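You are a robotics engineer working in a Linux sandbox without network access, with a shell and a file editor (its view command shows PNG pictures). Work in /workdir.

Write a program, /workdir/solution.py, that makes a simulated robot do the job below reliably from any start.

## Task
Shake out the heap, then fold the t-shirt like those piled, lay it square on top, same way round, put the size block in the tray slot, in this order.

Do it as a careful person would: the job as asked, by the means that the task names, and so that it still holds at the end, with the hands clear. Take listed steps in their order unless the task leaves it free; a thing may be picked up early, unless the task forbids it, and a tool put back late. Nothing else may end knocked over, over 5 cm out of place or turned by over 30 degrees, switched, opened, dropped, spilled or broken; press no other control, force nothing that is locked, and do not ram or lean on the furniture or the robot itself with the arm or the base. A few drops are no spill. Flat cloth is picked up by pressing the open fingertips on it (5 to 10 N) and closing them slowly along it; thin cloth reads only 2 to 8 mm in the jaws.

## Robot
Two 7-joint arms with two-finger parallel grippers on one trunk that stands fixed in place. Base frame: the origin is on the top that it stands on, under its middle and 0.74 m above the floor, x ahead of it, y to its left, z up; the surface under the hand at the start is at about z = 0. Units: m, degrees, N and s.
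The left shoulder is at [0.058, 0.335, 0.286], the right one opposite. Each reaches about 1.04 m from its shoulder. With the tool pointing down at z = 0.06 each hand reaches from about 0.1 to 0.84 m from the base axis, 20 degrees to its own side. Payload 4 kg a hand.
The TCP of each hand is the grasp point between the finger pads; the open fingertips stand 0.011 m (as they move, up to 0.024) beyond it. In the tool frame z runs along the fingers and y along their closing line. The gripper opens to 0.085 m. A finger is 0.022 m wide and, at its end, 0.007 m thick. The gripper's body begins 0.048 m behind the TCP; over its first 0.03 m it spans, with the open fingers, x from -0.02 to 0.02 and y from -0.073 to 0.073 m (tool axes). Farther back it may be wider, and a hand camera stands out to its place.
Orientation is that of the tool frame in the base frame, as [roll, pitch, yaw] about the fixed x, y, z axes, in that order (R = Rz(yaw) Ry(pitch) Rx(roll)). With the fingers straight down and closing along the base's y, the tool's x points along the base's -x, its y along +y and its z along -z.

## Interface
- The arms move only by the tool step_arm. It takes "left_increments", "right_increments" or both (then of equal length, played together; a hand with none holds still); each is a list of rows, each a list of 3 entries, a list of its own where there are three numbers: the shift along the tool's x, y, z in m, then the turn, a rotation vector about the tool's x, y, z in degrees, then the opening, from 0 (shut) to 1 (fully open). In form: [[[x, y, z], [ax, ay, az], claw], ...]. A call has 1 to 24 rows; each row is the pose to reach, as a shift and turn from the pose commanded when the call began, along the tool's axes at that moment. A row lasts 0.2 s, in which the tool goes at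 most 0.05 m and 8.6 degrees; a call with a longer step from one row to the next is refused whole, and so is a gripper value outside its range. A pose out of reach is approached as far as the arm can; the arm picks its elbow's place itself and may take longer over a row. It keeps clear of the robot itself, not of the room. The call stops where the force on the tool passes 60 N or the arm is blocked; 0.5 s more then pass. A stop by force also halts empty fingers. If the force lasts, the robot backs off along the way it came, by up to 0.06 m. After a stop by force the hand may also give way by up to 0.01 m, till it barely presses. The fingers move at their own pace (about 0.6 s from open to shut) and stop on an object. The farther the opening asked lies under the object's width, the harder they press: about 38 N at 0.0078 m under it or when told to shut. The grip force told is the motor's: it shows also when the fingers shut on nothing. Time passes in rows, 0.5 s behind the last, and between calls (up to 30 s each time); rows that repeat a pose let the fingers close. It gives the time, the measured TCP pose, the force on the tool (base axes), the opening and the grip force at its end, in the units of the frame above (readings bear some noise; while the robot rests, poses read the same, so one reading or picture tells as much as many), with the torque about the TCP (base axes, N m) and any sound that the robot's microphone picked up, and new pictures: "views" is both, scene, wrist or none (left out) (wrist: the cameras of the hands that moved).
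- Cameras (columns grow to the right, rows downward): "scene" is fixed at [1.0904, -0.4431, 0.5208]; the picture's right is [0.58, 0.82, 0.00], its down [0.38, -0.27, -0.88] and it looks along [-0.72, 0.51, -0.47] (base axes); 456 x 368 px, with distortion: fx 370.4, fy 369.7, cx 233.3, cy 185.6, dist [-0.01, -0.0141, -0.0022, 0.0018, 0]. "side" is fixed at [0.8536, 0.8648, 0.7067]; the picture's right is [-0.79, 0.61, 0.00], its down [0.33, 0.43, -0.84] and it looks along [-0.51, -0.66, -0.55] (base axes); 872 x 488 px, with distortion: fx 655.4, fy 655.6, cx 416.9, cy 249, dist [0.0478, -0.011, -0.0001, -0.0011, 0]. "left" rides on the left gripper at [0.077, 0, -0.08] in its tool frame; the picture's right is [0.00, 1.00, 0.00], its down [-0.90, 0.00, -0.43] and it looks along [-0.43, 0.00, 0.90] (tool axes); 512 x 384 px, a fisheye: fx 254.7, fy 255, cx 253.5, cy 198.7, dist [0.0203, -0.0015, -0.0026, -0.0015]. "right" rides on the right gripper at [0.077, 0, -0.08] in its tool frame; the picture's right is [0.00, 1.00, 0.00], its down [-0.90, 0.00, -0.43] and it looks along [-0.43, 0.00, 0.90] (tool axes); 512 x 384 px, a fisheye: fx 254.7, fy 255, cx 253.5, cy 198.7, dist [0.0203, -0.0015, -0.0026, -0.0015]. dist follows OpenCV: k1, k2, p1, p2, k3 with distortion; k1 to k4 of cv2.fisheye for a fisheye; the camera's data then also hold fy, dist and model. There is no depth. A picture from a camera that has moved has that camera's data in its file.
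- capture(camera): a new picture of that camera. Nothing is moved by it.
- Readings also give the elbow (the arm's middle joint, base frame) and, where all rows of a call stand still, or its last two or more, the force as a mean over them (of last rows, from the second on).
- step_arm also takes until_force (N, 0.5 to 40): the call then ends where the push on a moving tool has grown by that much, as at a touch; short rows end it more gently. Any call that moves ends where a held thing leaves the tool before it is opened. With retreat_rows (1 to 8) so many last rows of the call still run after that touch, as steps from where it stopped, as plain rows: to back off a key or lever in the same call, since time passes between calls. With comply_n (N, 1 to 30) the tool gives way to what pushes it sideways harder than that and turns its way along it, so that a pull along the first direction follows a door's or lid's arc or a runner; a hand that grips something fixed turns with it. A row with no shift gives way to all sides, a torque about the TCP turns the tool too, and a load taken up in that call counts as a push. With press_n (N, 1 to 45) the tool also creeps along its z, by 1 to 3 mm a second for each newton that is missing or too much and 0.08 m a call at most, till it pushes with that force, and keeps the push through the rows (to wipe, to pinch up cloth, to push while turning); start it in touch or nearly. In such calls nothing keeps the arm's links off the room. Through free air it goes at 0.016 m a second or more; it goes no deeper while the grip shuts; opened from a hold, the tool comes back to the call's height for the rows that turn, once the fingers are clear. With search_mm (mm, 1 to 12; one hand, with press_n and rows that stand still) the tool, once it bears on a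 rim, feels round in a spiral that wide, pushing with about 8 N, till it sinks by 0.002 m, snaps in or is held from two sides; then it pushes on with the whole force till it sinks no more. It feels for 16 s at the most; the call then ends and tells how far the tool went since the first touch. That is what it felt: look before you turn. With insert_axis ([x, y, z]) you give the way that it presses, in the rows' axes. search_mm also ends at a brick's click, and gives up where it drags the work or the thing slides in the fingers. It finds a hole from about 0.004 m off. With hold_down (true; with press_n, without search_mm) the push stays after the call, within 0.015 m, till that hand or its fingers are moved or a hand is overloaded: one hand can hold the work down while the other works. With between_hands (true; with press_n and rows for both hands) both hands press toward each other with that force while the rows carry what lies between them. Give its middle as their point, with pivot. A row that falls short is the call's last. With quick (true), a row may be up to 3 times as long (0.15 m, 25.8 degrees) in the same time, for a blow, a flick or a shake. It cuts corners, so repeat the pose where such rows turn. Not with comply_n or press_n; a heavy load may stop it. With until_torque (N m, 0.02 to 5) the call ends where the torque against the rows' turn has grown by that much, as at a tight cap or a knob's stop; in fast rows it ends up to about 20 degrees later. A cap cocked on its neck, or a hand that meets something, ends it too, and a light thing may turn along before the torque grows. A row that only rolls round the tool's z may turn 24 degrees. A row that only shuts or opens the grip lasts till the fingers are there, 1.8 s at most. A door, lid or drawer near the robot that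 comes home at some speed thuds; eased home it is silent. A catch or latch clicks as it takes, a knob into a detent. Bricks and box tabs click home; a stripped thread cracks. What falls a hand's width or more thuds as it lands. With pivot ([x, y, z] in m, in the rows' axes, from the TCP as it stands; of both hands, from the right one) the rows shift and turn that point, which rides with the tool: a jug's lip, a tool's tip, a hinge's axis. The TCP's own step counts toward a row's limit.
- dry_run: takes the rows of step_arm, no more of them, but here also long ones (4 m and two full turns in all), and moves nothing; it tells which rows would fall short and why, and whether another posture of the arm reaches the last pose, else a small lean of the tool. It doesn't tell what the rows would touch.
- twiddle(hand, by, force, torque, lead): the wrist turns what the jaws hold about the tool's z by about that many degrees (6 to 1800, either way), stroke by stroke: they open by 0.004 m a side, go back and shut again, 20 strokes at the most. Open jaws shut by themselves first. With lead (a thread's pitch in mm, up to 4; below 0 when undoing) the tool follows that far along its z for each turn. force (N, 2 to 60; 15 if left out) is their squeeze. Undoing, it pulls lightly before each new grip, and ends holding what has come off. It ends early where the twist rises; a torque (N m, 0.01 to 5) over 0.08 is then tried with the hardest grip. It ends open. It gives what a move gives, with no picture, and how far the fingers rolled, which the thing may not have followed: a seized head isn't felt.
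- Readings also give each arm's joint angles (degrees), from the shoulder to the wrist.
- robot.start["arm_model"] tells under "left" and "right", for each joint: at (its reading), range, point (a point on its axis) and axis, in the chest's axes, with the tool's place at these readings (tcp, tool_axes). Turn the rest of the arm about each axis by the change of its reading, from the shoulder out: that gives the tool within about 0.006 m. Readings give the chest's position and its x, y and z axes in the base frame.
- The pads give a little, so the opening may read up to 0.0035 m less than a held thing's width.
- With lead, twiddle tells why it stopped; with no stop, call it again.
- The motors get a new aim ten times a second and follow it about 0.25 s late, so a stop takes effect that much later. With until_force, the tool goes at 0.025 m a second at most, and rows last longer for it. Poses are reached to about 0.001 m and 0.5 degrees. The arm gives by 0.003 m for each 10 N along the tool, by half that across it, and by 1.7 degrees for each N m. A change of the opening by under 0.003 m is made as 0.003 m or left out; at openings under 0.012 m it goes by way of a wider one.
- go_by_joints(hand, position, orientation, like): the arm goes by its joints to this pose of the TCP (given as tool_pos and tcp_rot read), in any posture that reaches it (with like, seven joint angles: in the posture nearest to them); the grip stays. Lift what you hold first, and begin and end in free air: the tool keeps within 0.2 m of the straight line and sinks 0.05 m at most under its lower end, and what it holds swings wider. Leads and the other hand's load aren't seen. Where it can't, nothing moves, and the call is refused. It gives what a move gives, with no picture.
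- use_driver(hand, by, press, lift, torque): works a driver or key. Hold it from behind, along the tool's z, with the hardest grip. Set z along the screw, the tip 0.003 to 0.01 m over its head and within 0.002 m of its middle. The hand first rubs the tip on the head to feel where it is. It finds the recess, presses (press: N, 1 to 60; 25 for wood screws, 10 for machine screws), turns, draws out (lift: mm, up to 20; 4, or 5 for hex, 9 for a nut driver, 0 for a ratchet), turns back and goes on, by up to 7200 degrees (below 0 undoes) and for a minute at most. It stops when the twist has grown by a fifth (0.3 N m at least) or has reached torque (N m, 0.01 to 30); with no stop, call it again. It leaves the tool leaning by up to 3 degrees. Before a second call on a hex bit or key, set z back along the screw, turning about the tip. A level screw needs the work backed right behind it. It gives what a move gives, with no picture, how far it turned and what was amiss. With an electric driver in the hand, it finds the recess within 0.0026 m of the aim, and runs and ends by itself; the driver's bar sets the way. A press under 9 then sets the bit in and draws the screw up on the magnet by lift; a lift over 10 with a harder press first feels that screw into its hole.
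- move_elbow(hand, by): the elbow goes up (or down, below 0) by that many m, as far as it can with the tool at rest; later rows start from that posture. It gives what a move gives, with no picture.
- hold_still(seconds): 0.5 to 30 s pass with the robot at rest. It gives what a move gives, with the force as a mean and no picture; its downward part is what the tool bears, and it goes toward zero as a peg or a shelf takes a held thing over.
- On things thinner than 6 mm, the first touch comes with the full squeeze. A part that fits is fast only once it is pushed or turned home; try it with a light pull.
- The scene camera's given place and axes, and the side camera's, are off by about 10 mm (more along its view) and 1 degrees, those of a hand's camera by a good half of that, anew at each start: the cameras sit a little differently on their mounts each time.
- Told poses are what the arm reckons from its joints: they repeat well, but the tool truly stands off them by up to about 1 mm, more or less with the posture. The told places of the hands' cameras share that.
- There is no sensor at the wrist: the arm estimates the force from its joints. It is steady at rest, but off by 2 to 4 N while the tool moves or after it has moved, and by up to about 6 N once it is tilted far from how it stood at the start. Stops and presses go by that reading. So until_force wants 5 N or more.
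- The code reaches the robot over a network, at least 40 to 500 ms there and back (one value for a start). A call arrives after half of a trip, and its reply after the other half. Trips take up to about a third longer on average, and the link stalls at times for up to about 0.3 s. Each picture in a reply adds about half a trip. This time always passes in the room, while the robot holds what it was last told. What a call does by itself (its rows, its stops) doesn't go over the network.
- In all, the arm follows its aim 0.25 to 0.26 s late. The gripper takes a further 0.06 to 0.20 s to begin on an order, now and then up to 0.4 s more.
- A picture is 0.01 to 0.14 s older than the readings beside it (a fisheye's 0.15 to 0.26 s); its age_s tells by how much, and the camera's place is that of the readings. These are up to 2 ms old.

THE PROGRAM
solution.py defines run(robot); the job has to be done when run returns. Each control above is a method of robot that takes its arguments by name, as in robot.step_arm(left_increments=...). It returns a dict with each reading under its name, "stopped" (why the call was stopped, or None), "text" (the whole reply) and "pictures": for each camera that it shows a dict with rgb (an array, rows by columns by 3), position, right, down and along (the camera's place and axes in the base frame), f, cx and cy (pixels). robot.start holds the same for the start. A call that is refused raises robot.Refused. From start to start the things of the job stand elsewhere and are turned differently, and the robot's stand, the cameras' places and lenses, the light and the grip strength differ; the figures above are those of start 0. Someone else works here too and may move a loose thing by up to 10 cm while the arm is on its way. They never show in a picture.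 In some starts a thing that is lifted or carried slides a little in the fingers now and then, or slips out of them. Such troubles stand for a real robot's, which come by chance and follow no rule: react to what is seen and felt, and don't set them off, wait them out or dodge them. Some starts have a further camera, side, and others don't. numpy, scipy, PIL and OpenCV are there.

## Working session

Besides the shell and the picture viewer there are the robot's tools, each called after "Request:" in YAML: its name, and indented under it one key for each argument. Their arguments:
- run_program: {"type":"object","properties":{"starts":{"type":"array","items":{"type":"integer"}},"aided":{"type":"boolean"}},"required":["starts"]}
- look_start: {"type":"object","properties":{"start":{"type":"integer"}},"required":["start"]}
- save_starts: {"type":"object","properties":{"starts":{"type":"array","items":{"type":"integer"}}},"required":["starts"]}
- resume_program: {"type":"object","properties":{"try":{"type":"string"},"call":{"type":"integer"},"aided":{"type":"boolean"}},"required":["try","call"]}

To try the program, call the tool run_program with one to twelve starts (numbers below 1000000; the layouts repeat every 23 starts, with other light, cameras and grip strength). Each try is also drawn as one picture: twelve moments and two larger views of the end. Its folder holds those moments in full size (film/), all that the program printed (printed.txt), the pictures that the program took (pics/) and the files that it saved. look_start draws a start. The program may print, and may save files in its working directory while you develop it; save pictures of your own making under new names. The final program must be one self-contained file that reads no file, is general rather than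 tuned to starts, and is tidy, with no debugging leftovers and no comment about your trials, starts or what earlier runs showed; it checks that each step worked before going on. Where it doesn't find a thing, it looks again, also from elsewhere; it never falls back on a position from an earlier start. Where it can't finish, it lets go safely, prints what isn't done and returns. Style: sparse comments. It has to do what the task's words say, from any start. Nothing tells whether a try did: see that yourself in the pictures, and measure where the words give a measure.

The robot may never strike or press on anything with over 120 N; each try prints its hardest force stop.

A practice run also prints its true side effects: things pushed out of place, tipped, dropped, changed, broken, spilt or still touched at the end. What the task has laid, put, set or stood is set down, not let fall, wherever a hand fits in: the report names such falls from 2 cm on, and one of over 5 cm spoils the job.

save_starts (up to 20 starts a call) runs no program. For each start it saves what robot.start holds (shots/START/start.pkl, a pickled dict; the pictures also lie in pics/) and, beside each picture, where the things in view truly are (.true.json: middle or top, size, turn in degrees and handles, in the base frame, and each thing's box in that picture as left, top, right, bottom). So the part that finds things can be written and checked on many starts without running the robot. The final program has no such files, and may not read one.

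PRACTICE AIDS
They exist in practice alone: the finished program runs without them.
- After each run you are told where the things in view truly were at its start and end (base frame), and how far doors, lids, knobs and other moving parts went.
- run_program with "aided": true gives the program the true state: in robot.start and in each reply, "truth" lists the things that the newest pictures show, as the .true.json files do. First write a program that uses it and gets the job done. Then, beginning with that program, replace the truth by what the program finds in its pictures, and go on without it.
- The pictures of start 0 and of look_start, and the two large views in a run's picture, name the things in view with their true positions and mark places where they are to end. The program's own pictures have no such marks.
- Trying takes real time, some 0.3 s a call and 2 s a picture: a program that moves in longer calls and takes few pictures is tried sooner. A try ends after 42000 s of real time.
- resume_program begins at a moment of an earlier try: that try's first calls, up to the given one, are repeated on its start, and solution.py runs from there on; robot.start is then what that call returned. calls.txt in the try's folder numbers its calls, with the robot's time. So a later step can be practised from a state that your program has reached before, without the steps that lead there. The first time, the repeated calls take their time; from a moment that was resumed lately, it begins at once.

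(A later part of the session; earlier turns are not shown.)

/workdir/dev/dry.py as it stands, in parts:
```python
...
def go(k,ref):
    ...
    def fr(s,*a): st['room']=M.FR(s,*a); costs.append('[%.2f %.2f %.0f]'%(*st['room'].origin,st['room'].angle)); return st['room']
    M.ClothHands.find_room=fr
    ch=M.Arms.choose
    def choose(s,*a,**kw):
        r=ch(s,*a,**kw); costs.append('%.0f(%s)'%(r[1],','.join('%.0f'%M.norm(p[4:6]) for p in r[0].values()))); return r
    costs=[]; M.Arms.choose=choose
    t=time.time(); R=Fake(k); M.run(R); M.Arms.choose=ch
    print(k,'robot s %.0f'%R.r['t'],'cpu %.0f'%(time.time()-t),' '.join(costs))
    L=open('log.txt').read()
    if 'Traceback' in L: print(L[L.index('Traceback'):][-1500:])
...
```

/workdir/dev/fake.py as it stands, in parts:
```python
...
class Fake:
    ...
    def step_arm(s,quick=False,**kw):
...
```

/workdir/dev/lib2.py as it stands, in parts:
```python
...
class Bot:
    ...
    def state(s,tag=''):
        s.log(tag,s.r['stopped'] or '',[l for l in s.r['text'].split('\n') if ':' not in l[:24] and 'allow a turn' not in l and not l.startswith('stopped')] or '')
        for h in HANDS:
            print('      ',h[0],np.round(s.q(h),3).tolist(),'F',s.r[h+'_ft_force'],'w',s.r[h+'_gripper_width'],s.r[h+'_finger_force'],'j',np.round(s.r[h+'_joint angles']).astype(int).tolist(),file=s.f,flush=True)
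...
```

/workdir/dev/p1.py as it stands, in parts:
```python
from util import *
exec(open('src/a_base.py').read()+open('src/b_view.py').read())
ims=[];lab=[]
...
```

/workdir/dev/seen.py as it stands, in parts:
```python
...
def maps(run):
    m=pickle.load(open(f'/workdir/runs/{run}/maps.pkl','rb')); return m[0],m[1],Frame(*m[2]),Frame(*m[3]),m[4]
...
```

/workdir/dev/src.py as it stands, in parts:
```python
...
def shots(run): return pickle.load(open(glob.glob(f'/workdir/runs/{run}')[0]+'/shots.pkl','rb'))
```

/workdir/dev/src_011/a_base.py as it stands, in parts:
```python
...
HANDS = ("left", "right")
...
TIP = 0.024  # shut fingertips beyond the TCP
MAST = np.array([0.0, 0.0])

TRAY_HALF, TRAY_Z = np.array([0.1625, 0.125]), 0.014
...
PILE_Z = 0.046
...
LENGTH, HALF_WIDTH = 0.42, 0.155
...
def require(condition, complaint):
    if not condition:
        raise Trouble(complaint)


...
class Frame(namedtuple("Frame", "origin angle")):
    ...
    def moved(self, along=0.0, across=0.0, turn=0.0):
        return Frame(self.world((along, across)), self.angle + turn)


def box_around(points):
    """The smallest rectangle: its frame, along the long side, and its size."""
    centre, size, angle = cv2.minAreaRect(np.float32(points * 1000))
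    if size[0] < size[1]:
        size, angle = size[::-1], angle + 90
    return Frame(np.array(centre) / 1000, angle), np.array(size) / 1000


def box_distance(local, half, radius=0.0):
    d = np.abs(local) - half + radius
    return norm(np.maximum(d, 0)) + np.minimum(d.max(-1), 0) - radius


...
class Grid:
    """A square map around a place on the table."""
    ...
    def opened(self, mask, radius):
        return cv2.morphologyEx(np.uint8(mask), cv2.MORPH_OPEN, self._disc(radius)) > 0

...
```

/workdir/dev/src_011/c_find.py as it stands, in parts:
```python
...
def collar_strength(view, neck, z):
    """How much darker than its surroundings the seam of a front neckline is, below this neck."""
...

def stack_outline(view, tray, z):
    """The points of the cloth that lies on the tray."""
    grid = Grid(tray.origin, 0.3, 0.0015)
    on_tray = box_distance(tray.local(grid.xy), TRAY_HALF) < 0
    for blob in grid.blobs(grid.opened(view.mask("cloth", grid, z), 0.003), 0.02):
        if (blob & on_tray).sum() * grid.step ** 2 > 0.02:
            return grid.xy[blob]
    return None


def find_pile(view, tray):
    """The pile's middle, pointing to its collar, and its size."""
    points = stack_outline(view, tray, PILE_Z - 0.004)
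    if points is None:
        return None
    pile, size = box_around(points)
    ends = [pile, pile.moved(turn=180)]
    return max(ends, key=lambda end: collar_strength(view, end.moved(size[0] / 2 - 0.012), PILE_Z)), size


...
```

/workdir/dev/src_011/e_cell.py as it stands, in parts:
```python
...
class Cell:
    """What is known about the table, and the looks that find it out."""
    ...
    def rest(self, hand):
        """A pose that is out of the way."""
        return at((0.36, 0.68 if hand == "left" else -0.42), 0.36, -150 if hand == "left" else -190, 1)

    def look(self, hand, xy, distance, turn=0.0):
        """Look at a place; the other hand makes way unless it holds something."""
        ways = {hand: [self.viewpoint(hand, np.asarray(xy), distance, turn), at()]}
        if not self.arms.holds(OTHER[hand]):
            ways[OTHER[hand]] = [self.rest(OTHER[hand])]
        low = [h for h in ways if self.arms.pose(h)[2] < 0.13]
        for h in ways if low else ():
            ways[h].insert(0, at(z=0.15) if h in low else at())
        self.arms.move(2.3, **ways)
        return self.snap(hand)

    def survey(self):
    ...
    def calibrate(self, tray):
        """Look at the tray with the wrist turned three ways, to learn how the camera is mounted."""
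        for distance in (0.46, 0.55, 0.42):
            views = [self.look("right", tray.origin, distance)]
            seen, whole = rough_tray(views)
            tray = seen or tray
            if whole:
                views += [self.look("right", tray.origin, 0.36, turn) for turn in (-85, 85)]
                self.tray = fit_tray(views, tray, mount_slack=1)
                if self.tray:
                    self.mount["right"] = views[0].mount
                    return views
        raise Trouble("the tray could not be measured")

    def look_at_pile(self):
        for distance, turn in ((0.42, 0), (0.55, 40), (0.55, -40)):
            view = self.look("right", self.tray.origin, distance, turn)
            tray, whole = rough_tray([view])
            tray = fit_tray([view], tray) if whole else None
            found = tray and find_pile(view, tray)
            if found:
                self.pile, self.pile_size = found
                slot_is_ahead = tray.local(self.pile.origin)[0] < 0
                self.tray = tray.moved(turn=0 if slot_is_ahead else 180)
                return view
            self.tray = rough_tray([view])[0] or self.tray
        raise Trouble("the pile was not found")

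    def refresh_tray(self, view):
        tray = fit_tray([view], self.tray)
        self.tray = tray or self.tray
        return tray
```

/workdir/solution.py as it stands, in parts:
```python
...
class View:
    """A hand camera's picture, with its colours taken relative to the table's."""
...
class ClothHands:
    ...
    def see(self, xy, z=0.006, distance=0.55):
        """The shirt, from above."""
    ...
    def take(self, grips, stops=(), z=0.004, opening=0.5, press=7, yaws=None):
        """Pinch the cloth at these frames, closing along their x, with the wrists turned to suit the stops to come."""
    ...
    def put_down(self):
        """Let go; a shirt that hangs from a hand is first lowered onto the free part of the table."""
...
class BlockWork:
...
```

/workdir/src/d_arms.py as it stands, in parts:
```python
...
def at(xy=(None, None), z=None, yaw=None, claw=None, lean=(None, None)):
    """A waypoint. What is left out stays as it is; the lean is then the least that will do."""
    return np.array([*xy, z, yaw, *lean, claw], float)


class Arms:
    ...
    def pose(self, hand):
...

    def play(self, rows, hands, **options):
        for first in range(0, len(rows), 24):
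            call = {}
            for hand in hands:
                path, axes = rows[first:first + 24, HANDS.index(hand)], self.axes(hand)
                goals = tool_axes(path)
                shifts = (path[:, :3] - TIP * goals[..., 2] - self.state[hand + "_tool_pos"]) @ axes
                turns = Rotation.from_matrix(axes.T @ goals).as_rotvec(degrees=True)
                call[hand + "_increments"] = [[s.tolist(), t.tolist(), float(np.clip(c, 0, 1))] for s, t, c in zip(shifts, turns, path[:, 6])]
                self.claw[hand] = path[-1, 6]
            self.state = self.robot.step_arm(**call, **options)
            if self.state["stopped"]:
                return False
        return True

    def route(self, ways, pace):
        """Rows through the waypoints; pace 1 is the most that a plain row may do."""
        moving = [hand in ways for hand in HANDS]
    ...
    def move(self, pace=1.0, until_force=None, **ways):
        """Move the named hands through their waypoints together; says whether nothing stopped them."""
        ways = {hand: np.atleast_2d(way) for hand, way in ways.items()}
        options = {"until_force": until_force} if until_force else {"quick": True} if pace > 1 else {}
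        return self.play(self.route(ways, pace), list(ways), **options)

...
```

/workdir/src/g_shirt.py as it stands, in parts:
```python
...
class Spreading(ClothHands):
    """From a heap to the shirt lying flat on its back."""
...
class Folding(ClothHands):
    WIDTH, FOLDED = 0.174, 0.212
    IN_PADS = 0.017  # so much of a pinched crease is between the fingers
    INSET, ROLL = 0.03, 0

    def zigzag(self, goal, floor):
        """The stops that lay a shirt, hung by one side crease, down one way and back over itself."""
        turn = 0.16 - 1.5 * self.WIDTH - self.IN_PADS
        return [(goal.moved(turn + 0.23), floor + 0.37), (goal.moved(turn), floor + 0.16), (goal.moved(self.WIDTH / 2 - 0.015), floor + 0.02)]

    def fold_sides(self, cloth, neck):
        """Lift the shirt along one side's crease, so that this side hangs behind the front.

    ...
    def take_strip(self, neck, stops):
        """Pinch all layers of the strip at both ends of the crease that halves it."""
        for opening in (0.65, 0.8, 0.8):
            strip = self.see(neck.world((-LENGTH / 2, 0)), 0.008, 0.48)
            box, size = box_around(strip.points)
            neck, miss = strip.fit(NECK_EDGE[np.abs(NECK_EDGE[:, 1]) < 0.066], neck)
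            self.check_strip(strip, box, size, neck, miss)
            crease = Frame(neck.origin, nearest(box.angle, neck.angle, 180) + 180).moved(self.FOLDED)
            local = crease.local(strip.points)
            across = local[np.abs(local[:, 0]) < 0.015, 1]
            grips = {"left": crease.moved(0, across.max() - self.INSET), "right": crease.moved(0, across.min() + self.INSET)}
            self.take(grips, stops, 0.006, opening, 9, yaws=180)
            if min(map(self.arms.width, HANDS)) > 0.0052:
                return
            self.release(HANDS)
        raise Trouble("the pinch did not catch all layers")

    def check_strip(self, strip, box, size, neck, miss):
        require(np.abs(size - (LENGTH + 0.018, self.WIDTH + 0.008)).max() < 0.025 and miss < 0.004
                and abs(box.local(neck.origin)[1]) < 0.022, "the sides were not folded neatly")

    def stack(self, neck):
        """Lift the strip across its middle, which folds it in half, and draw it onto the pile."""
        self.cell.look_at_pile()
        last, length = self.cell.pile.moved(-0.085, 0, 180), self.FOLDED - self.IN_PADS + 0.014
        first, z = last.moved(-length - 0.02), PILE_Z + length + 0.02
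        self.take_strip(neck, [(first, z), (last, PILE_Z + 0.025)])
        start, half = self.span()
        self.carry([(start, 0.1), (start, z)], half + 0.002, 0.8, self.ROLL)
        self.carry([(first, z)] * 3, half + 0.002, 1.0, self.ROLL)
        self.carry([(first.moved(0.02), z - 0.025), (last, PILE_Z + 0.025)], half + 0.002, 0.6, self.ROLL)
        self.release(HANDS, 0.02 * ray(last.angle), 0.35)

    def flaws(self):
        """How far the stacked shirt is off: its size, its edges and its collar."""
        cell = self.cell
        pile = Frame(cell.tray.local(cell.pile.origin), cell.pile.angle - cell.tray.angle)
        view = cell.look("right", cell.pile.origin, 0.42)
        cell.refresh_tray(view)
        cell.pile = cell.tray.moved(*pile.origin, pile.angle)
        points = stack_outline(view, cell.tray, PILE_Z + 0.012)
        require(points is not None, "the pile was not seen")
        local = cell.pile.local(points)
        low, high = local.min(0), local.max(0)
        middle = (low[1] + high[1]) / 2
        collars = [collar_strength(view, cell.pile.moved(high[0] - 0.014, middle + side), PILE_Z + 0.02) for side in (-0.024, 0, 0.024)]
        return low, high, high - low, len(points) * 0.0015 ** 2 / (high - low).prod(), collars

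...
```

```bash
cd /workdir && cp -r src dev/src_012 && python - <<'E'
import re
def sub(path, old, new):
    s=open(path).read(); assert s.count(old)==1,(path,old); open(path,'w').write(s.replace(old,new))
g='src/g_shirt.py'
sub(g,'''    WIDTH, FOLDED = 0.174, 0.212
    IN_PADS = 0.017  # so much of a pinched crease is between the fingers
    INSET, ROLL = 0.03, 0
''','''    """From the flat shirt to a folded one on the pile."""

    WIDTH, FOLDED = 0.177, 0.212  # between the side creases; from the neck to the halving crease
    IN_PADS = 0.017  # so much of a pinched crease is between the fingers
    INSET, ROLL = 0.027, 22  # how far inside its edges the strip is pinched; the hands' roll that keeps it taut
''')
sub(g,'''            self.check_strip(strip, box, size, neck, miss)
''','''            require(np.abs(size - (LENGTH + 0.018, self.WIDTH + 0.006)).max() < 0.025 and miss < 0.004
                    and abs(box.local(neck.origin)[1]) < 0.02, "the sides were not folded neatly")
''')
s=open(g).read()
s=s[:s.index('    def check_strip')]+s[s.index('    def stack('):s.index('    def flaws')]+'''    def is_neat(self):
        """Whether the shirt covers the pile squarely, with its collar on top and in the middle."""
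        cell = self.cell
        on_tray = (*cell.tray.local(cell.pile.origin), cell.pile.angle - cell.tray.angle)
        view = cell.look("right", cell.pile.origin, 0.42)
        cell.refresh_tray(view)
        cell.pile = cell.tray.moved(*on_tray)
        grid, mask = stack_mask(view, cell.tray, PILE_Z + 0.012)
        require(mask is not None, "the pile was not seen")
        local = cell.pile.local(grid.xy[mask])
        low, high = local.min(0), local.max(0)
        overhang = np.array([-low, high]) - cell.pile_size / 2
        fill = mask.sum() * grid.step ** 2 / (high - low).prod()
        neck = cell.pile.moved(high[0] - 0.014, (low[1] + high[1]) / 2)
        collar = max(collar_strength(view, neck.moved(0, side), PILE_Z + 0.02) for side in (-0.005, 0.005))
        return overhang.max() < 0.016 and overhang.sum(0).max() < 0.025 and fill > 0.865 and collar > 0.007

    def take_off(self):
        """Bring the shirt from the pile back to the table."""
        self.take({"right": self.cell.pile.moved(-0.03)}, z=PILE_Z + 0.012, opening=0.65)
        self.move(right=at(z=0.15))
        self.put_down()

    def fetch(self):
        """The shirt on the table; if it is not there, it has been left on the pile."""
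        place = np.array([0.4, self.lane + 0.25])
        try:
            return self.see(place, 0.04)
        except Trouble:
            self.cell.look_at_pile()
            self.take_off()
            return self.see(place, 0.04)
'''
s=s.replace('moved(-0.085, 0, 180)','moved(-0.082, 0, 180)')
open(g,'w').write(s)

c='src/c_find.py'
sub(c,'''def stack_outline(view, tray, z):
    """The points of the cloth that lies on the tray."""
    grid = Grid(tray.origin, 0.3, 0.0015)
    on_tray = box_distance(tray.local(grid.xy), TRAY_HALF) < 0
    for blob in grid.blobs(grid.opened(view.mask("cloth", grid, z), 0.003), 0.02):
        if (blob & on_tray).sum() * grid.step ** 2 > 0.02:
            return grid.xy[blob]
    return None
''','''def stack_mask(view, tray, z):
    """A map around the tray, and on it the cloth that lies on the tray."""
    grid = Grid(tray.origin, 0.3, 0.0015)
    on_tray = box_distance(tray.local(grid.xy), TRAY_HALF) < 0
    blobs = grid.blobs(grid.opened(view.mask("cloth", grid, z), 0.003), 0.02)
    return grid, next((blob for blob in blobs if (blob & on_tray).sum() * grid.step ** 2 > 0.02), None)
''')
sub(c,'''    points = stack_outline(view, tray, PILE_Z - 0.004)
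    if points is None:
        return None
    pile, size = box_around(points)
''','''    grid, mask = stack_mask(view, tray, PILE_Z - 0.004)
    if mask is None:
        return None
    pile, size = box_around(grid.xy[mask])
''')
sub('src/a_base.py','MAST = np.array([0.0, 0.0])\n','PATIENCE = 600  # seconds after which no new attempt at the shirt is begun\n')
d='src/d_arms.py'
sub(d,'''                self.claw[hand] = path[-1, 6]
            self.state = self.robot.step_arm(**call, **options)
            if self.state["stopped"]:
''','''            try:
                self.state = self.robot.step_arm(**call, **options)
            except self.robot.Refused:
                return False
            self.claw.update({hand: rows[first:first + 24][-1, HANDS.index(hand), 6] for hand in hands})
            if self.state["stopped"]:
''')
sub(d,'''    def play(self, rows, hands, **options):
        for first in range(0, len(rows), 24):
            call = {}
            for hand in hands:
                path, axes = rows[first:first + 24, HANDS.index(hand)], self.axes(hand)
''','''    def play(self, rows, hands, **options):
        for first in range(0, len(rows), 24):
            paths, call = {hand: rows[first:first + 24, HANDS.index(hand)] for hand in hands}, {}
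            for hand, path in paths.items():
                axes = self.axes(hand)
''')
sub(d,'{hand: rows[first:first + 24][-1, HANDS.index(hand), 6] for hand in hands}','{hand: path[-1, 6] for hand, path in paths.items()}')
sub('src/e_cell.py','''                return view
            self.tray = rough''','''                return
            self.tray = rough''')
sub('src/e_cell.py','''    def look(self, hand''','''    def clear_hands(self):
        self.arms.move(2, **{hand: [at(z=max(self.arms.pose(hand)[2], 0.18)), self.rest(hand)] for hand in HANDS})

    def look(self, hand''')
open('src/i_run.py','w').write('''

# ---------------------------------------------------------------- the job

def stack_shirt(cell):
    """Shake out, fold and stack the shirt, starting over where a step fails; says whether it lies neatly."""
    spreading, folding = Spreading(cell), Folding(cell)
    while True:
        try:
            folding.stack(folding.fold_sides(*spreading.run(folding.fetch())))
            neat = folding.is_neat()
            if neat or cell.arms.state["t"] > PATIENCE:
                return neat
            print("Starting over: the shirt does not lie neatly on the pile.")
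            folding.take_off()
        except Trouble as trouble:
            folding.put_down()
            if cell.arms.state["t"] > PATIENCE:
                raise
            print(f"Starting over: {trouble}.")


def run(robot):
    cell = Cell(robot)
    to_do = ["folding the shirt and laying it on the pile", "putting the size block in the slot"]
    try:
        cell.survey()
        if not stack_shirt(cell):
            print("Not done: the shirt is on the pile, but not neatly.")
        del to_do[0]
        BlockWork(cell).run()
    except Trouble as trouble:
        print(f"Not done: {'; '.join(to_do)} ({trouble}).")
    cell.clear_hands()
''')
E
cat > fin.sh <<'E'
#!/bin/bash
cd /workdir; cat src/[a-i]_*.py > solution.py; python -m pyflakes solution.py 2>/dev/null; wc -l solution.py
E
chmod +x fin.sh; ./fin.sh; cat dev/src.py
cat > dev/neat.py <<'E'
from seen import *
import types
for k in sys.argv[2:]:
    run=f'{sys.argv[1]}_start{k}'; sh=shots(run); tb,bare,tray,pile,mount=maps(run)
    c=types.SimpleNamespace(tray=tray,pile=pile,arms=None)
    s0=[s for s in sh if s['tag'].startswith('look<look_at_pile')][1 if int(k) not in (0,1,5,19) else 0]
    c.look=lambda *a:View(s0['pic'],mount['right']); Cell.look_at_pile(c)
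    s=[s for s in sh if s['tag'].startswith('look<flaws')][0]
    c.look=lambda *a:View(s['pic'],mount['right']); c.refresh_tray=lambda v:Cell.refresh_tray(c,v)
    def tr(f,e,a):
        if f.f_code.co_name!='is_neat': return None
        if e=='return': L=f.f_locals; print(k,a,np.round(L['overhang']*1000).ravel(),round(L['fill'],3),round(L['collar'],4))
        return tr
    F=Folding(c); sys.settrace(tr); F.is_neat(); sys.settrace(None)
E
python dev/neat.py 012 17 22 9 13 12 7 15 2 0 1 5 19
```

```text
1144 solution.py
from util import *
import lib2 as S
exec(''.join(open(f).read() for f in sorted(glob.glob('/workdir/src/[a-i]_*.py'))))
np.set_printoptions(precision=3,suppress=True,linewidth=200)
def shots(run): return pickle.load(open(glob.glob(f'/workdir/runs/{run}')[0]+'/shots.pkl','rb'))
17 True [3. 4. 7. 2.] 0.905 0.0233
22 True [ 7. -2. -1.  5.] 0.914 0.0261
9 True [ 6. -1.  5.  9.] 0.883 0.0227
13 True [ 8. -1. -0. -2.] 0.902 0.0233
12 True [10. -5.  6. -4.] 0.912 0.0223
7 True [12.  5. -7.  7.] 0.902 0.0112
15 True [10.  4.  1. 10.] 0.882 0.0138
2 False [17.  8.  4. 16.] 0.87 0.021
0 False [-2. 25. 18. 13.] 0.839 0.0113
1 True [-2. 14. 11. 11.] 0.923 0.0142
5 False [-4.  7. 14. 24.] 0.878 0.0128
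19 False [ 4. 12. 11.  7.] 0.909 0.0047
```

```bash
cd /workdir && sed -i "s/    M.Folding.flaws=.*/    neat=iter([False,True]); M.Folding.is_neat=lambda f:(f.cell.look('right',f.cell.pile.origin,0.42),next(neat))[1]/; s/    L=open('log.txt').read()/    L=open('log.txt').read() if hasattr(M,'Spy') else ''/" dev/dry.py && python dev/dry.py 17 9 12 2>&1 | tail -20; python -m pyflakes solution.py; awk 'length>150' solution.py | wc -l
```

```text
Starting over: the shirt does not lie neatly on the pile.
17 robot s 226 cpu 4 0(0) 0(0) 1(0) [0.39 0.18 18] 4(0,0) [0.44 0.14 -60] 1(0,0) 2(4,5) 1(0) 0(0) 0(0) 1(0) [0.39 0.18 18] 4(0,0) [0.44 0.14 -60] 1(0,0) 2(4,5)
Starting over: the shirt does not lie neatly on the pile.
9 robot s 228 cpu 4 0(0) 0(0) 0(0) [0.47 0.15 18] 4(0,0) [0.51 0.15 -60] 1(0,0) 3(6,4) 0(0) 0(0) 0(0) 0(0) [0.47 0.15 18] 4(0,0) [0.51 0.15 -60] 1(0,0) 3(6,4)
Starting over: the shirt does not lie neatly on the pile.
12 robot s 224 cpu 4 0(0) 0(0) 0(0) [0.44 0.05 18] 2(0,0) [0.46 0.00 -60] 1(0,0) 4(4,5) 0(0) 0(0) 0(0) 0(0) [0.44 0.05 18] 2(0,0) [0.46 0.00 -60] 1(0,0) 4(4,5)
0
python3.13: No module named pyflakes
```

Request:
run_program:
  starts: [49,50,56,57,60,64,52,54,62,66,67,47]
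  aided: false

```text
start 49: the program ran to its end; ended at 213 s after 92 calls; force stops 0; side effects: none; picture: runs/013_start49/film.png
truly, at the start (base frame, m): orange club t-shirt middle [0.214, 0.616, 0.034], its own corners (two of the hem, then the upper outer ends) [[0.216, 0.546, 0.002], [0.216, 0.602, 0.001], [0.308, 0.645, 0.001], [0.134, 0.555, 0.005]], the middle of its top edge [0.218, 0.707, 0.002], 21% lying open; size block middle [0.323, -0.105, 0.011], turned -91.0 degrees; tray slot top [0.697, -0.193, 0.004], turned 93.0 degrees; folded orange club t-shirt middle [0.534, -0.198, 0.035], turned 94.0 degrees; folded orange club t-shirt middle [0.541, -0.203, 0.014], turned 91.0 degrees; shirt tray middle [0.564, -0.199, 0.007], turned 93.0 degrees
truly, at the end (base frame, m): orange club t-shirt middle [0.547, -0.197, 0.062], its own corners (two of the hem, then the upper outer ends) [[0.458, -0.234, 0.057], [0.474, -0.19, 0.061], [0.512, -0.195, 0.066], [0.497, -0.15, 0.075]], the middle of its top edge [0.436, -0.2, 0.05], 26% lying open; size block middle [0.698, -0.193, 0.015], turned -88.0 degrees; tray slot top [0.697, -0.193, 0.004], turned 93.0 degrees; green cloth middle [0.277, -0.35, 0.021], its own corners [[0.242, -0.266, 0.023], [0.369, -0.306, 0.003], [0.309, -0.326, 0.043], [0.184, -0.337, 0.001]], 30% lying open; folded orange club t-shirt middle [0.534, -0.198, 0.035], turned 94.0 degrees

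start 50: the program ran to its end; ended at 238 s after 92 calls; force stops 0; side effects: none; picture: runs/013_start50/film.png
truly, at the start (base frame, m): orange club t-shirt middle [0.192, 0.62, 0.034], its own corners (two of the hem, then the upper outer ends) [[0.185, 0.551, 0.002], [0.192, 0.607, 0.001], [0.289, 0.637, 0.001], [0.104, 0.57, 0.005]], the middle of its top edge [0.208, 0.71, 0.002], 21% lying open; size block middle [0.312, -0.148, 0.011], turned -44.0 degrees; tray slot top [0.681, -0.199, 0.004], turned 91.0 degrees; folded orange club t-shirt middle [0.517, -0.198, 0.035], turned 92.0 degrees; folded orange club t-shirt middle [0.524, -0.203, 0.014], turned 89.0 degrees; shirt tray middle [0.547, -0.2, 0.007], turned 91.0 degrees
truly, at the end (base frame, m): orange club t-shirt middle [0.525, -0.199, 0.061], its own corners (two of the hem, then the upper outer ends) [[0.452, -0.242, 0.06], [0.446, -0.188, 0.049], [0.478, -0.254, 0.056], [0.462, -0.163, 0.07]], the middle of its top edge [0.411, -0.202, 0.047], 27% lying open; size block middle [0.681, -0.197, 0.015], turned 90.0 degrees; tray slot top [0.681, -0.199, 0.004], turned 91.0 degrees; green cloth middle [0.277, -0.35, 0.021], its own corners [[0.242, -0.266, 0.023], [0.369, -0.306, 0.003], [0.309, -0.326, 0.043], [0.184, -0.337, 0.001]], 30% lying open; folded orange club t-shirt middle [0.517, -0.198, 0.035], turned 92.0 degrees

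start 56: the program ran to its end; ended at 230 s after 92 calls; force stops 0; side effects: none; picture: runs/013_start56/film.png
truly, at the start (base frame, m): orange club t-shirt middle [0.291, 0.469, 0.034], its own corners (two of the hem, then the upper outer ends) [[0.32, 0.406, 0.002], [0.298, 0.457, 0.001], [0.365, 0.533, 0.001], [0.242, 0.38, 0.005]], the middle of its top edge [0.258, 0.554, 0.002], 21% lying open; size block middle [0.296, -0.204, 0.011], turned 8.0 degrees; tray slot top [0.689, -0.281, 0.004], turned 87.0 degrees; folded orange club t-shirt middle [0.526, -0.27, 0.035], turned 88.0 degrees; folded orange club t-shirt middle [0.531, -0.276, 0.014], turned 86.0 degrees; shirt tray middle [0.555, -0.274, 0.007], turned 87.0 degrees
truly, at the end (base frame, m): orange club t-shirt middle [0.535, -0.267, 0.062], its own corners (two of the hem, then the upper outer ends) [[0.469, -0.293, 0.056], [0.461, -0.242, 0.05], [0.486, -0.293, 0.053], [0.484, -0.219, 0.077]], the middle of its top edge [0.423, -0.262, 0.047], 27% lying open; size block middle [0.688, -0.281, 0.015], turned 87.0 degrees; tray slot top [0.689, -0.281, 0.004], turned 87.0 degrees; green cloth middle [0.277, -0.45, 0.021], its own corners [[0.242, -0.366, 0.023], [0.369, -0.406, 0.003], [0.309, -0.426, 0.043], [0.184, -0.437, 0.001]], 30% lying open; folded orange club t-shirt middle [0.526, -0.27, 0.035], turned 88.0 degrees; folded orange club t-shirt middle [0.531, -0.276, 0.014], turned 86.0 degrees

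start 57: the program ran to its end; ended at 213 s after 92 calls; force stops 0; side effects: none; picture: runs/013_start57/film.png
truly, at the start (base frame, m): orange club t-shirt middle [0.191, 0.622, 0.034], its own corners (two of the hem, then the upper outer ends) [[0.188, 0.553, 0.002], [0.191, 0.608, 0.001], [0.286, 0.646, 0.001], [0.107, 0.565, 0.005]], the middle of its top edge [0.199, 0.713, 0.002], 21% lying open; size block middle [0.298, -0.225, 0.011], turned -177.0 degrees; tray slot top [0.673, -0.151, 0.004], turned 90.0 degrees; folded orange club t-shirt middle [0.509, -0.148, 0.035], turned 91.0 degrees; folded orange club t-shirt middle [0.515, -0.154, 0.014], turned 89.0 degrees; shirt tray middle [0.539, -0.151, 0.007], turned 90.0 degrees
truly, at the end (base frame, m): orange club t-shirt middle [0.523, -0.149, 0.06], its own corners (two of the hem, then the upper outer ends) [[0.427, -0.186, 0.05], [0.425, -0.131, 0.051], [0.479, -0.147, 0.05], [0.484, -0.096, 0.07]], the middle of its top edge [0.411, -0.14, 0.047], 27% lying open; size block middle [0.672, -0.15, 0.015], turned -90.0 degrees; tray slot top [0.673, -0.151, 0.004], turned 90.0 degrees; green cloth middle [0.277, -0.35, 0.021], its own corners [[0.242, -0.266, 0.023], [0.369, -0.306, 0.004], [0.309, -0.326, 0.043], [0.184, -0.337, 0.001]], 30% lying open

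start 60: the program ran to its end; ended at 222 s after 92 calls; force stops 0; side effects: none; picture: runs/013_start60/film.png
truly, at the start (base frame, m): orange club t-shirt middle [0.277, 0.517, 0.034], its own corners (two of the hem, then the upper outer ends) [[0.269, 0.448, 0.002], [0.277, 0.504, 0.001], [0.374, 0.533, 0.001], [0.189, 0.468, 0.005]], the middle of its top edge [0.294, 0.607, 0.002], 21% lying open; size block middle [0.326, -0.237, 0.011], turned -105.0 degrees; tray slot top [0.677, -0.287, 0.004], turned 89.0 degrees; folded orange club t-shirt middle [0.514, -0.281, 0.035], turned 90.0 degrees; folded orange club t-shirt middle [0.52, -0.287, 0.014], turned 88.0 degrees
truly, at the end (base frame, m): orange club t-shirt middle [0.527, -0.281, 0.06], its own corners (two of the hem, then the upper outer ends) [[0.431, -0.322, 0.059], [0.429, -0.261, 0.053], [0.478, -0.266, 0.054], [0.482, -0.235, 0.064]], the middle of its top edge [0.412, -0.279, 0.047], 27% lying open; size block middle [0.678, -0.286, 0.015], turned -91.0 degrees; tray slot top [0.677, -0.287, 0.004], turned 89.0 degrees; green cloth middle [0.277, -0.45, 0.021], its own corners [[0.242, -0.366, 0.023], [0.369, -0.406, 0.003], [0.309, -0.426, 0.043], [0.184, -0.437, 0.001]], 30% lying open; folded orange club t-shirt middle [0.514, -0.281, 0.035], turned 90.0 degrees; folded orange club t-shirt middle [0.52, -0.287, 0.014], turned 88.0 degrees; shirt tray middle [0.543, -0.285, 0.007], turned 89.0 degrees

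start 64: the program ran to its end; ended at 212 s after 92 calls; force stops 0; side effects: none; picture: runs/013_start64/film.png
truly, at the start (base frame, m): orange club t-shirt middle [0.29, 0.564, 0.034], its own corners (two of the hem, then the upper outer ends) [[0.296, 0.495, 0.002], [0.292, 0.551, 0.001], [0.381, 0.6, 0.001], [0.214, 0.498, 0.005]], the middle of its top edge [0.287, 0.656, 0.002], 21% lying open; size block middle [0.297, -0.161, 0.011], turned 20.0 degrees; tray slot top [0.68, -0.167, 0.004], turned 89.0 degrees; folded orange club t-shirt middle [0.517, -0.161, 0.035], turned 90.0 degrees; folded orange club t-shirt middle [0.523, -0.167, 0.014], turned 88.0 degrees; shirt tray middle [0.547, -0.165, 0.007], turned 89.0 degrees
truly, at the end (base frame, m): orange club t-shirt middle [0.53, -0.165, 0.063], its own corners (two of the hem, then the upper outer ends) [[0.468, -0.202, 0.056], [0.455, -0.143, 0.054], [0.476, -0.186, 0.056], [0.48, -0.111, 0.073]], the middle of its top edge [0.418, -0.166, 0.047], 27% lying open; size block middle [0.68, -0.167, 0.015], turned 89.0 degrees; tray slot top [0.68, -0.167, 0.004], turned 89.0 degrees; green cloth middle [0.277, -0.35, 0.021], its own corners [[0.242, -0.266, 0.023], [0.369, -0.306, 0.003], [0.309, -0.326, 0.043], [0.184, -0.337, 0.001]], 30% lying open

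start 52: the program ran to its end; ended at 243 s after 92 calls; force stops 0; side effects: none; picture: runs/013_start52/film.png
truly, at the start (base frame, m): orange club t-shirt middle [0.316, 0.339, 0.034], its own corners (two of the hem, then the upper outer ends) [[0.322, 0.27, 0.002], [0.318, 0.326, 0.001], [0.408, 0.375, 0.001], [0.239, 0.273, 0.005]], the middle of its top edge [0.314, 0.431, 0.002], 21% lying open; size block middle [0.304, -0.356, 0.011], turned 121.0 degrees; tray slot top [0.683, -0.419, 0.004], turned 89.0 degrees; folded orange club t-shirt middle [0.52, -0.414, 0.035], turned 91.0 degrees; folded orange club t-shirt middle [0.526, -0.42, 0.014], turned 88.0 degrees; shirt tray middle [0.55, -0.417, 0.007], turned 89.0 degrees
truly, at the end (base frame, m): orange club t-shirt middle [0.536, -0.413, 0.064], its own corners (two of the hem, then the upper outer ends) [[0.451, -0.452, 0.05], [0.473, -0.401, 0.059], [0.494, -0.404, 0.058], [0.496, -0.361, 0.076]], the middle of its top edge [0.422, -0.411, 0.047], 25% lying open; size block middle [0.686, -0.419, 0.015], turned 89.0 degrees; tray slot top [0.683, -0.419, 0.004], turned 89.0 degrees; folded orange club t-shirt middle [0.52, -0.414, 0.035], turned 91.0 degrees; folded orange club t-shirt middle [0.526, -0.42, 0.014], turned 88.0 degrees; green cloth middle [0.277, -0.6, 0.021], its own corners [[0.242, -0.516, 0.023], [0.369, -0.556, 0.003], [0.309, -0.576, 0.043], [0.184, -0.587, 0.001]], 30% lying open; shirt tray middle [0.55, -0.417, 0.007], turned 89.0 degrees

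start 54: the program ran to its end; ended at 220 s after 92 calls; force stops 0; side effects: none; picture: runs/013_start54/film.png
truly, at the start (base frame, m): orange club t-shirt middle [0.214, 0.46, 0.034], its own corners (two of the hem, then the upper outer ends) [[0.199, 0.393, 0.002], [0.212, 0.447, 0.001], [0.312, 0.466, 0.001], [0.121, 0.421, 0.005]], the middle of its top edge [0.24, 0.548, 0.002], 21% lying open; size block middle [0.297, -0.241, 0.011], turned 8.0 degrees; tray slot top [0.688, -0.251, 0.004], turned 95.0 degrees; folded orange club t-shirt middle [0.525, -0.261, 0.035], turned 96.0 degrees; folded orange club t-shirt middle [0.531, -0.266, 0.014], turned 93.0 degrees; shirt tray middle [0.555, -0.261, 0.007], turned 95.0 degrees
truly, at the end (base frame, m): orange club t-shirt middle [0.542, -0.259, 0.06], its own corners (two of the hem, then the upper outer ends) [[0.455, -0.297, 0.052], [0.479, -0.26, 0.059], [0.501, -0.267, 0.056], [0.484, -0.214, 0.071]], the middle of its top edge [0.428, -0.265, 0.047], 26% lying open; size block middle [0.69, -0.251, 0.015], turned 94.0 degrees; tray slot top [0.688, -0.251, 0.004], turned 95.0 degrees; green cloth middle [0.277, -0.45, 0.021], its own corners [[0.242, -0.366, 0.023], [0.369, -0.406, 0.003], [0.309, -0.426, 0.043], [0.184, -0.437, 0.001]], 30% lying open; folded orange club t-shirt middle [0.525, -0.261, 0.035], turned 96.0 degrees; folded orange club t-shirt middle [0.531, -0.266, 0.014], turned 93.0 degrees

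start 62: the program ran to its end; ended at 208 s after 92 calls; force stops 0; side effects: none; picture: runs/013_start62/film.png
truly, at the start (base frame, m): orange club t-shirt middle [0.629, 0.513, 0.034], its own corners (two of the hem, then the upper outer ends) [[0.574, 0.471, 0.002], [0.619, 0.504, 0.001], [0.708, 0.455, 0.001], [0.532, 0.542, 0.005]], the middle of its top edge [0.705, 0.563, 0.002], 21% lying open; size block middle [0.133, -0.021, 0.011], turned 59.0 degrees; tray slot top [0.359, -0.312, 0.004], turned 42.0 degrees; folded orange club t-shirt middle [0.251, -0.189, 0.035], turned 43.0 degrees; folded orange club t-shirt middle [0.251, -0.197, 0.014], turned 41.0 degrees; shirt tray middle [0.269, -0.213, 0.007], turned 42.0 degrees
truly, at the end (base frame, m): orange club t-shirt middle [0.257, -0.194, 0.061], its own corners (two of the hem, then the upper outer ends) [[0.169, -0.159, 0.051], [0.233, -0.129, 0.059], [0.223, -0.16, 0.057], [0.235, -0.123, 0.07]], the middle of its top edge [0.184, -0.107, 0.047], 28% lying open; size block middle [0.361, -0.314, 0.015], turned 42.0 degrees; tray slot top [0.359, -0.312, 0.004], turned 42.0 degrees; folded orange club t-shirt middle [0.251, -0.189, 0.035], turned 43.0 degrees; shirt tray middle [0.269, -0.213, 0.007], turned 42.0 degrees; folded orange club t-shirt middle [0.251, -0.197, 0.014], turned 41.0 degrees

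start 66: the program ran to its end; ended at 220 s after 92 calls; force stops 0; side effects: none; picture: runs/013_start66/film.png
truly, at the start (base frame, m): orange club t-shirt middle [0.282, 0.614, 0.034], its own corners (two of the hem, then the upper outer ends) [[0.289, 0.545, 0.002], [0.284, 0.601, 0.001], [0.373, 0.652, 0.001], [0.207, 0.546, 0.005]], the middle of its top edge [0.278, 0.706, 0.002], 21% lying open; size block middle [0.324, -0.15, 0.011], turned 57.0 degrees; tray slot top [0.683, -0.153, 0.004], turned 90.0 degrees; folded orange club t-shirt middle [0.52, -0.151, 0.035], turned 91.0 degrees; folded orange club t-shirt middle [0.526, -0.156, 0.014], turned 89.0 degrees; shirt tray middle [0.55, -0.153, 0.007], turned 90.0 degrees
truly, at the end (base frame, m): orange club t-shirt middle [0.533, -0.149, 0.062], its own corners (two of the hem, then the upper outer ends) [[0.449, -0.187, 0.056], [0.462, -0.137, 0.056], [0.498, -0.167, 0.051], [0.486, -0.09, 0.07]], the middle of its top edge [0.418, -0.142, 0.047], 26% lying open; size block middle [0.684, -0.154, 0.015], turned 90.0 degrees; tray slot top [0.683, -0.153, 0.004], turned 90.0 degrees; green cloth middle [0.277, -0.35, 0.021], its own corners [[0.242, -0.266, 0.023], [0.369, -0.306, 0.003], [0.309, -0.326, 0.043], [0.184, -0.337, 0.001]], 30% lying open

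start 67: the program ran to its end; ended at 232 s after 92 calls; force stops 0; side effects: none; picture: runs/013_start67/film.png
truly, at the start (base frame, m): orange club t-shirt middle [0.284, 0.575, 0.034], its own corners (two of the hem, then the upper outer ends) [[0.293, 0.506, 0.002], [0.286, 0.562, 0.001], [0.373, 0.615, 0.001], [0.21, 0.506, 0.005]], the middle of its top edge [0.277, 0.666, 0.002], 21% lying open; size block middle [0.312, -0.103, 0.011], turned -83.0 degrees; tray slot top [0.669, -0.139, 0.004], turned 94.0 degrees; folded orange club t-shirt middle [0.506, -0.149, 0.035], turned 96.0 degrees; folded orange club t-shirt middle [0.513, -0.154, 0.014], turned 93.0 degrees; shirt tray middle [0.536, -0.149, 0.007], turned 94.0 degrees
truly, at the end (base frame, m): orange club t-shirt middle [0.52, -0.147, 0.063], its own corners (two of the hem, then the upper outer ends) [[0.453, -0.188, 0.049], [0.461, -0.13, 0.047], [0.474, -0.142, 0.059], [0.469, -0.112, 0.081]], the middle of its top edge [0.408, -0.143, 0.054], 26% lying open; size block middle [0.671, -0.138, 0.015], turned -86.0 degrees; tray slot top [0.669, -0.139, 0.004], turned 94.0 degrees; green cloth middle [0.277, -0.35, 0.021], its own corners [[0.242, -0.266, 0.023], [0.369, -0.306, 0.003], [0.309, -0.326, 0.043], [0.184, -0.337, 0.001]], 30% lying open

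start 47: the program ran to its end; ended at 418 s after 165 calls; force stops 0; side effects: none; picture: runs/013_start47/film.png
truly, at the start (base frame, m): orange club t-shirt middle [0.186, 0.61, 0.034], its own corners (two of the hem, then the upper outer ends) [[0.182, 0.541, 0.002], [0.186, 0.596, 0.001], [0.281, 0.632, 0.001], [0.101, 0.555, 0.005]], the middle of its top edge [0.197, 0.701, 0.002], 21% lying open; size block middle [0.302, -0.176, 0.011], turned 18.0 degrees; tray slot top [0.678, -0.126, 0.004], turned 100.0 degrees; folded orange club t-shirt middle [0.517, -0.151, 0.035], turned 101.0 degrees; folded orange club t-shirt middle [0.524, -0.155, 0.014], turned 99.0 degrees; shirt tray middle [0.547, -0.149, 0.007], turned 100.0 degrees
truly, at the end (base frame, m): orange club t-shirt middle [0.531, -0.151, 0.063], its own corners (two of the hem, then the upper outer ends) [[0.454, -0.195, 0.05], [0.469, -0.159, 0.054], [0.494, -0.177, 0.057], [0.474, -0.104, 0.072]], the middle of its top edge [0.42, -0.171, 0.047], 25% lying open; size block middle [0.678, -0.123, 0.015], turned 99.0 degrees; tray slot top [0.678, -0.126, 0.004], turned 100.0 degrees; green cloth middle [0.277, -0.35, 0.021], its own corners [[0.242, -0.266, 0.023], [0.369, -0.306, 0.003], [0.309, -0.326, 0.043], [0.184, -0.337, 0.001]], 30% lying open
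Starting over: an arm was stopped.
```

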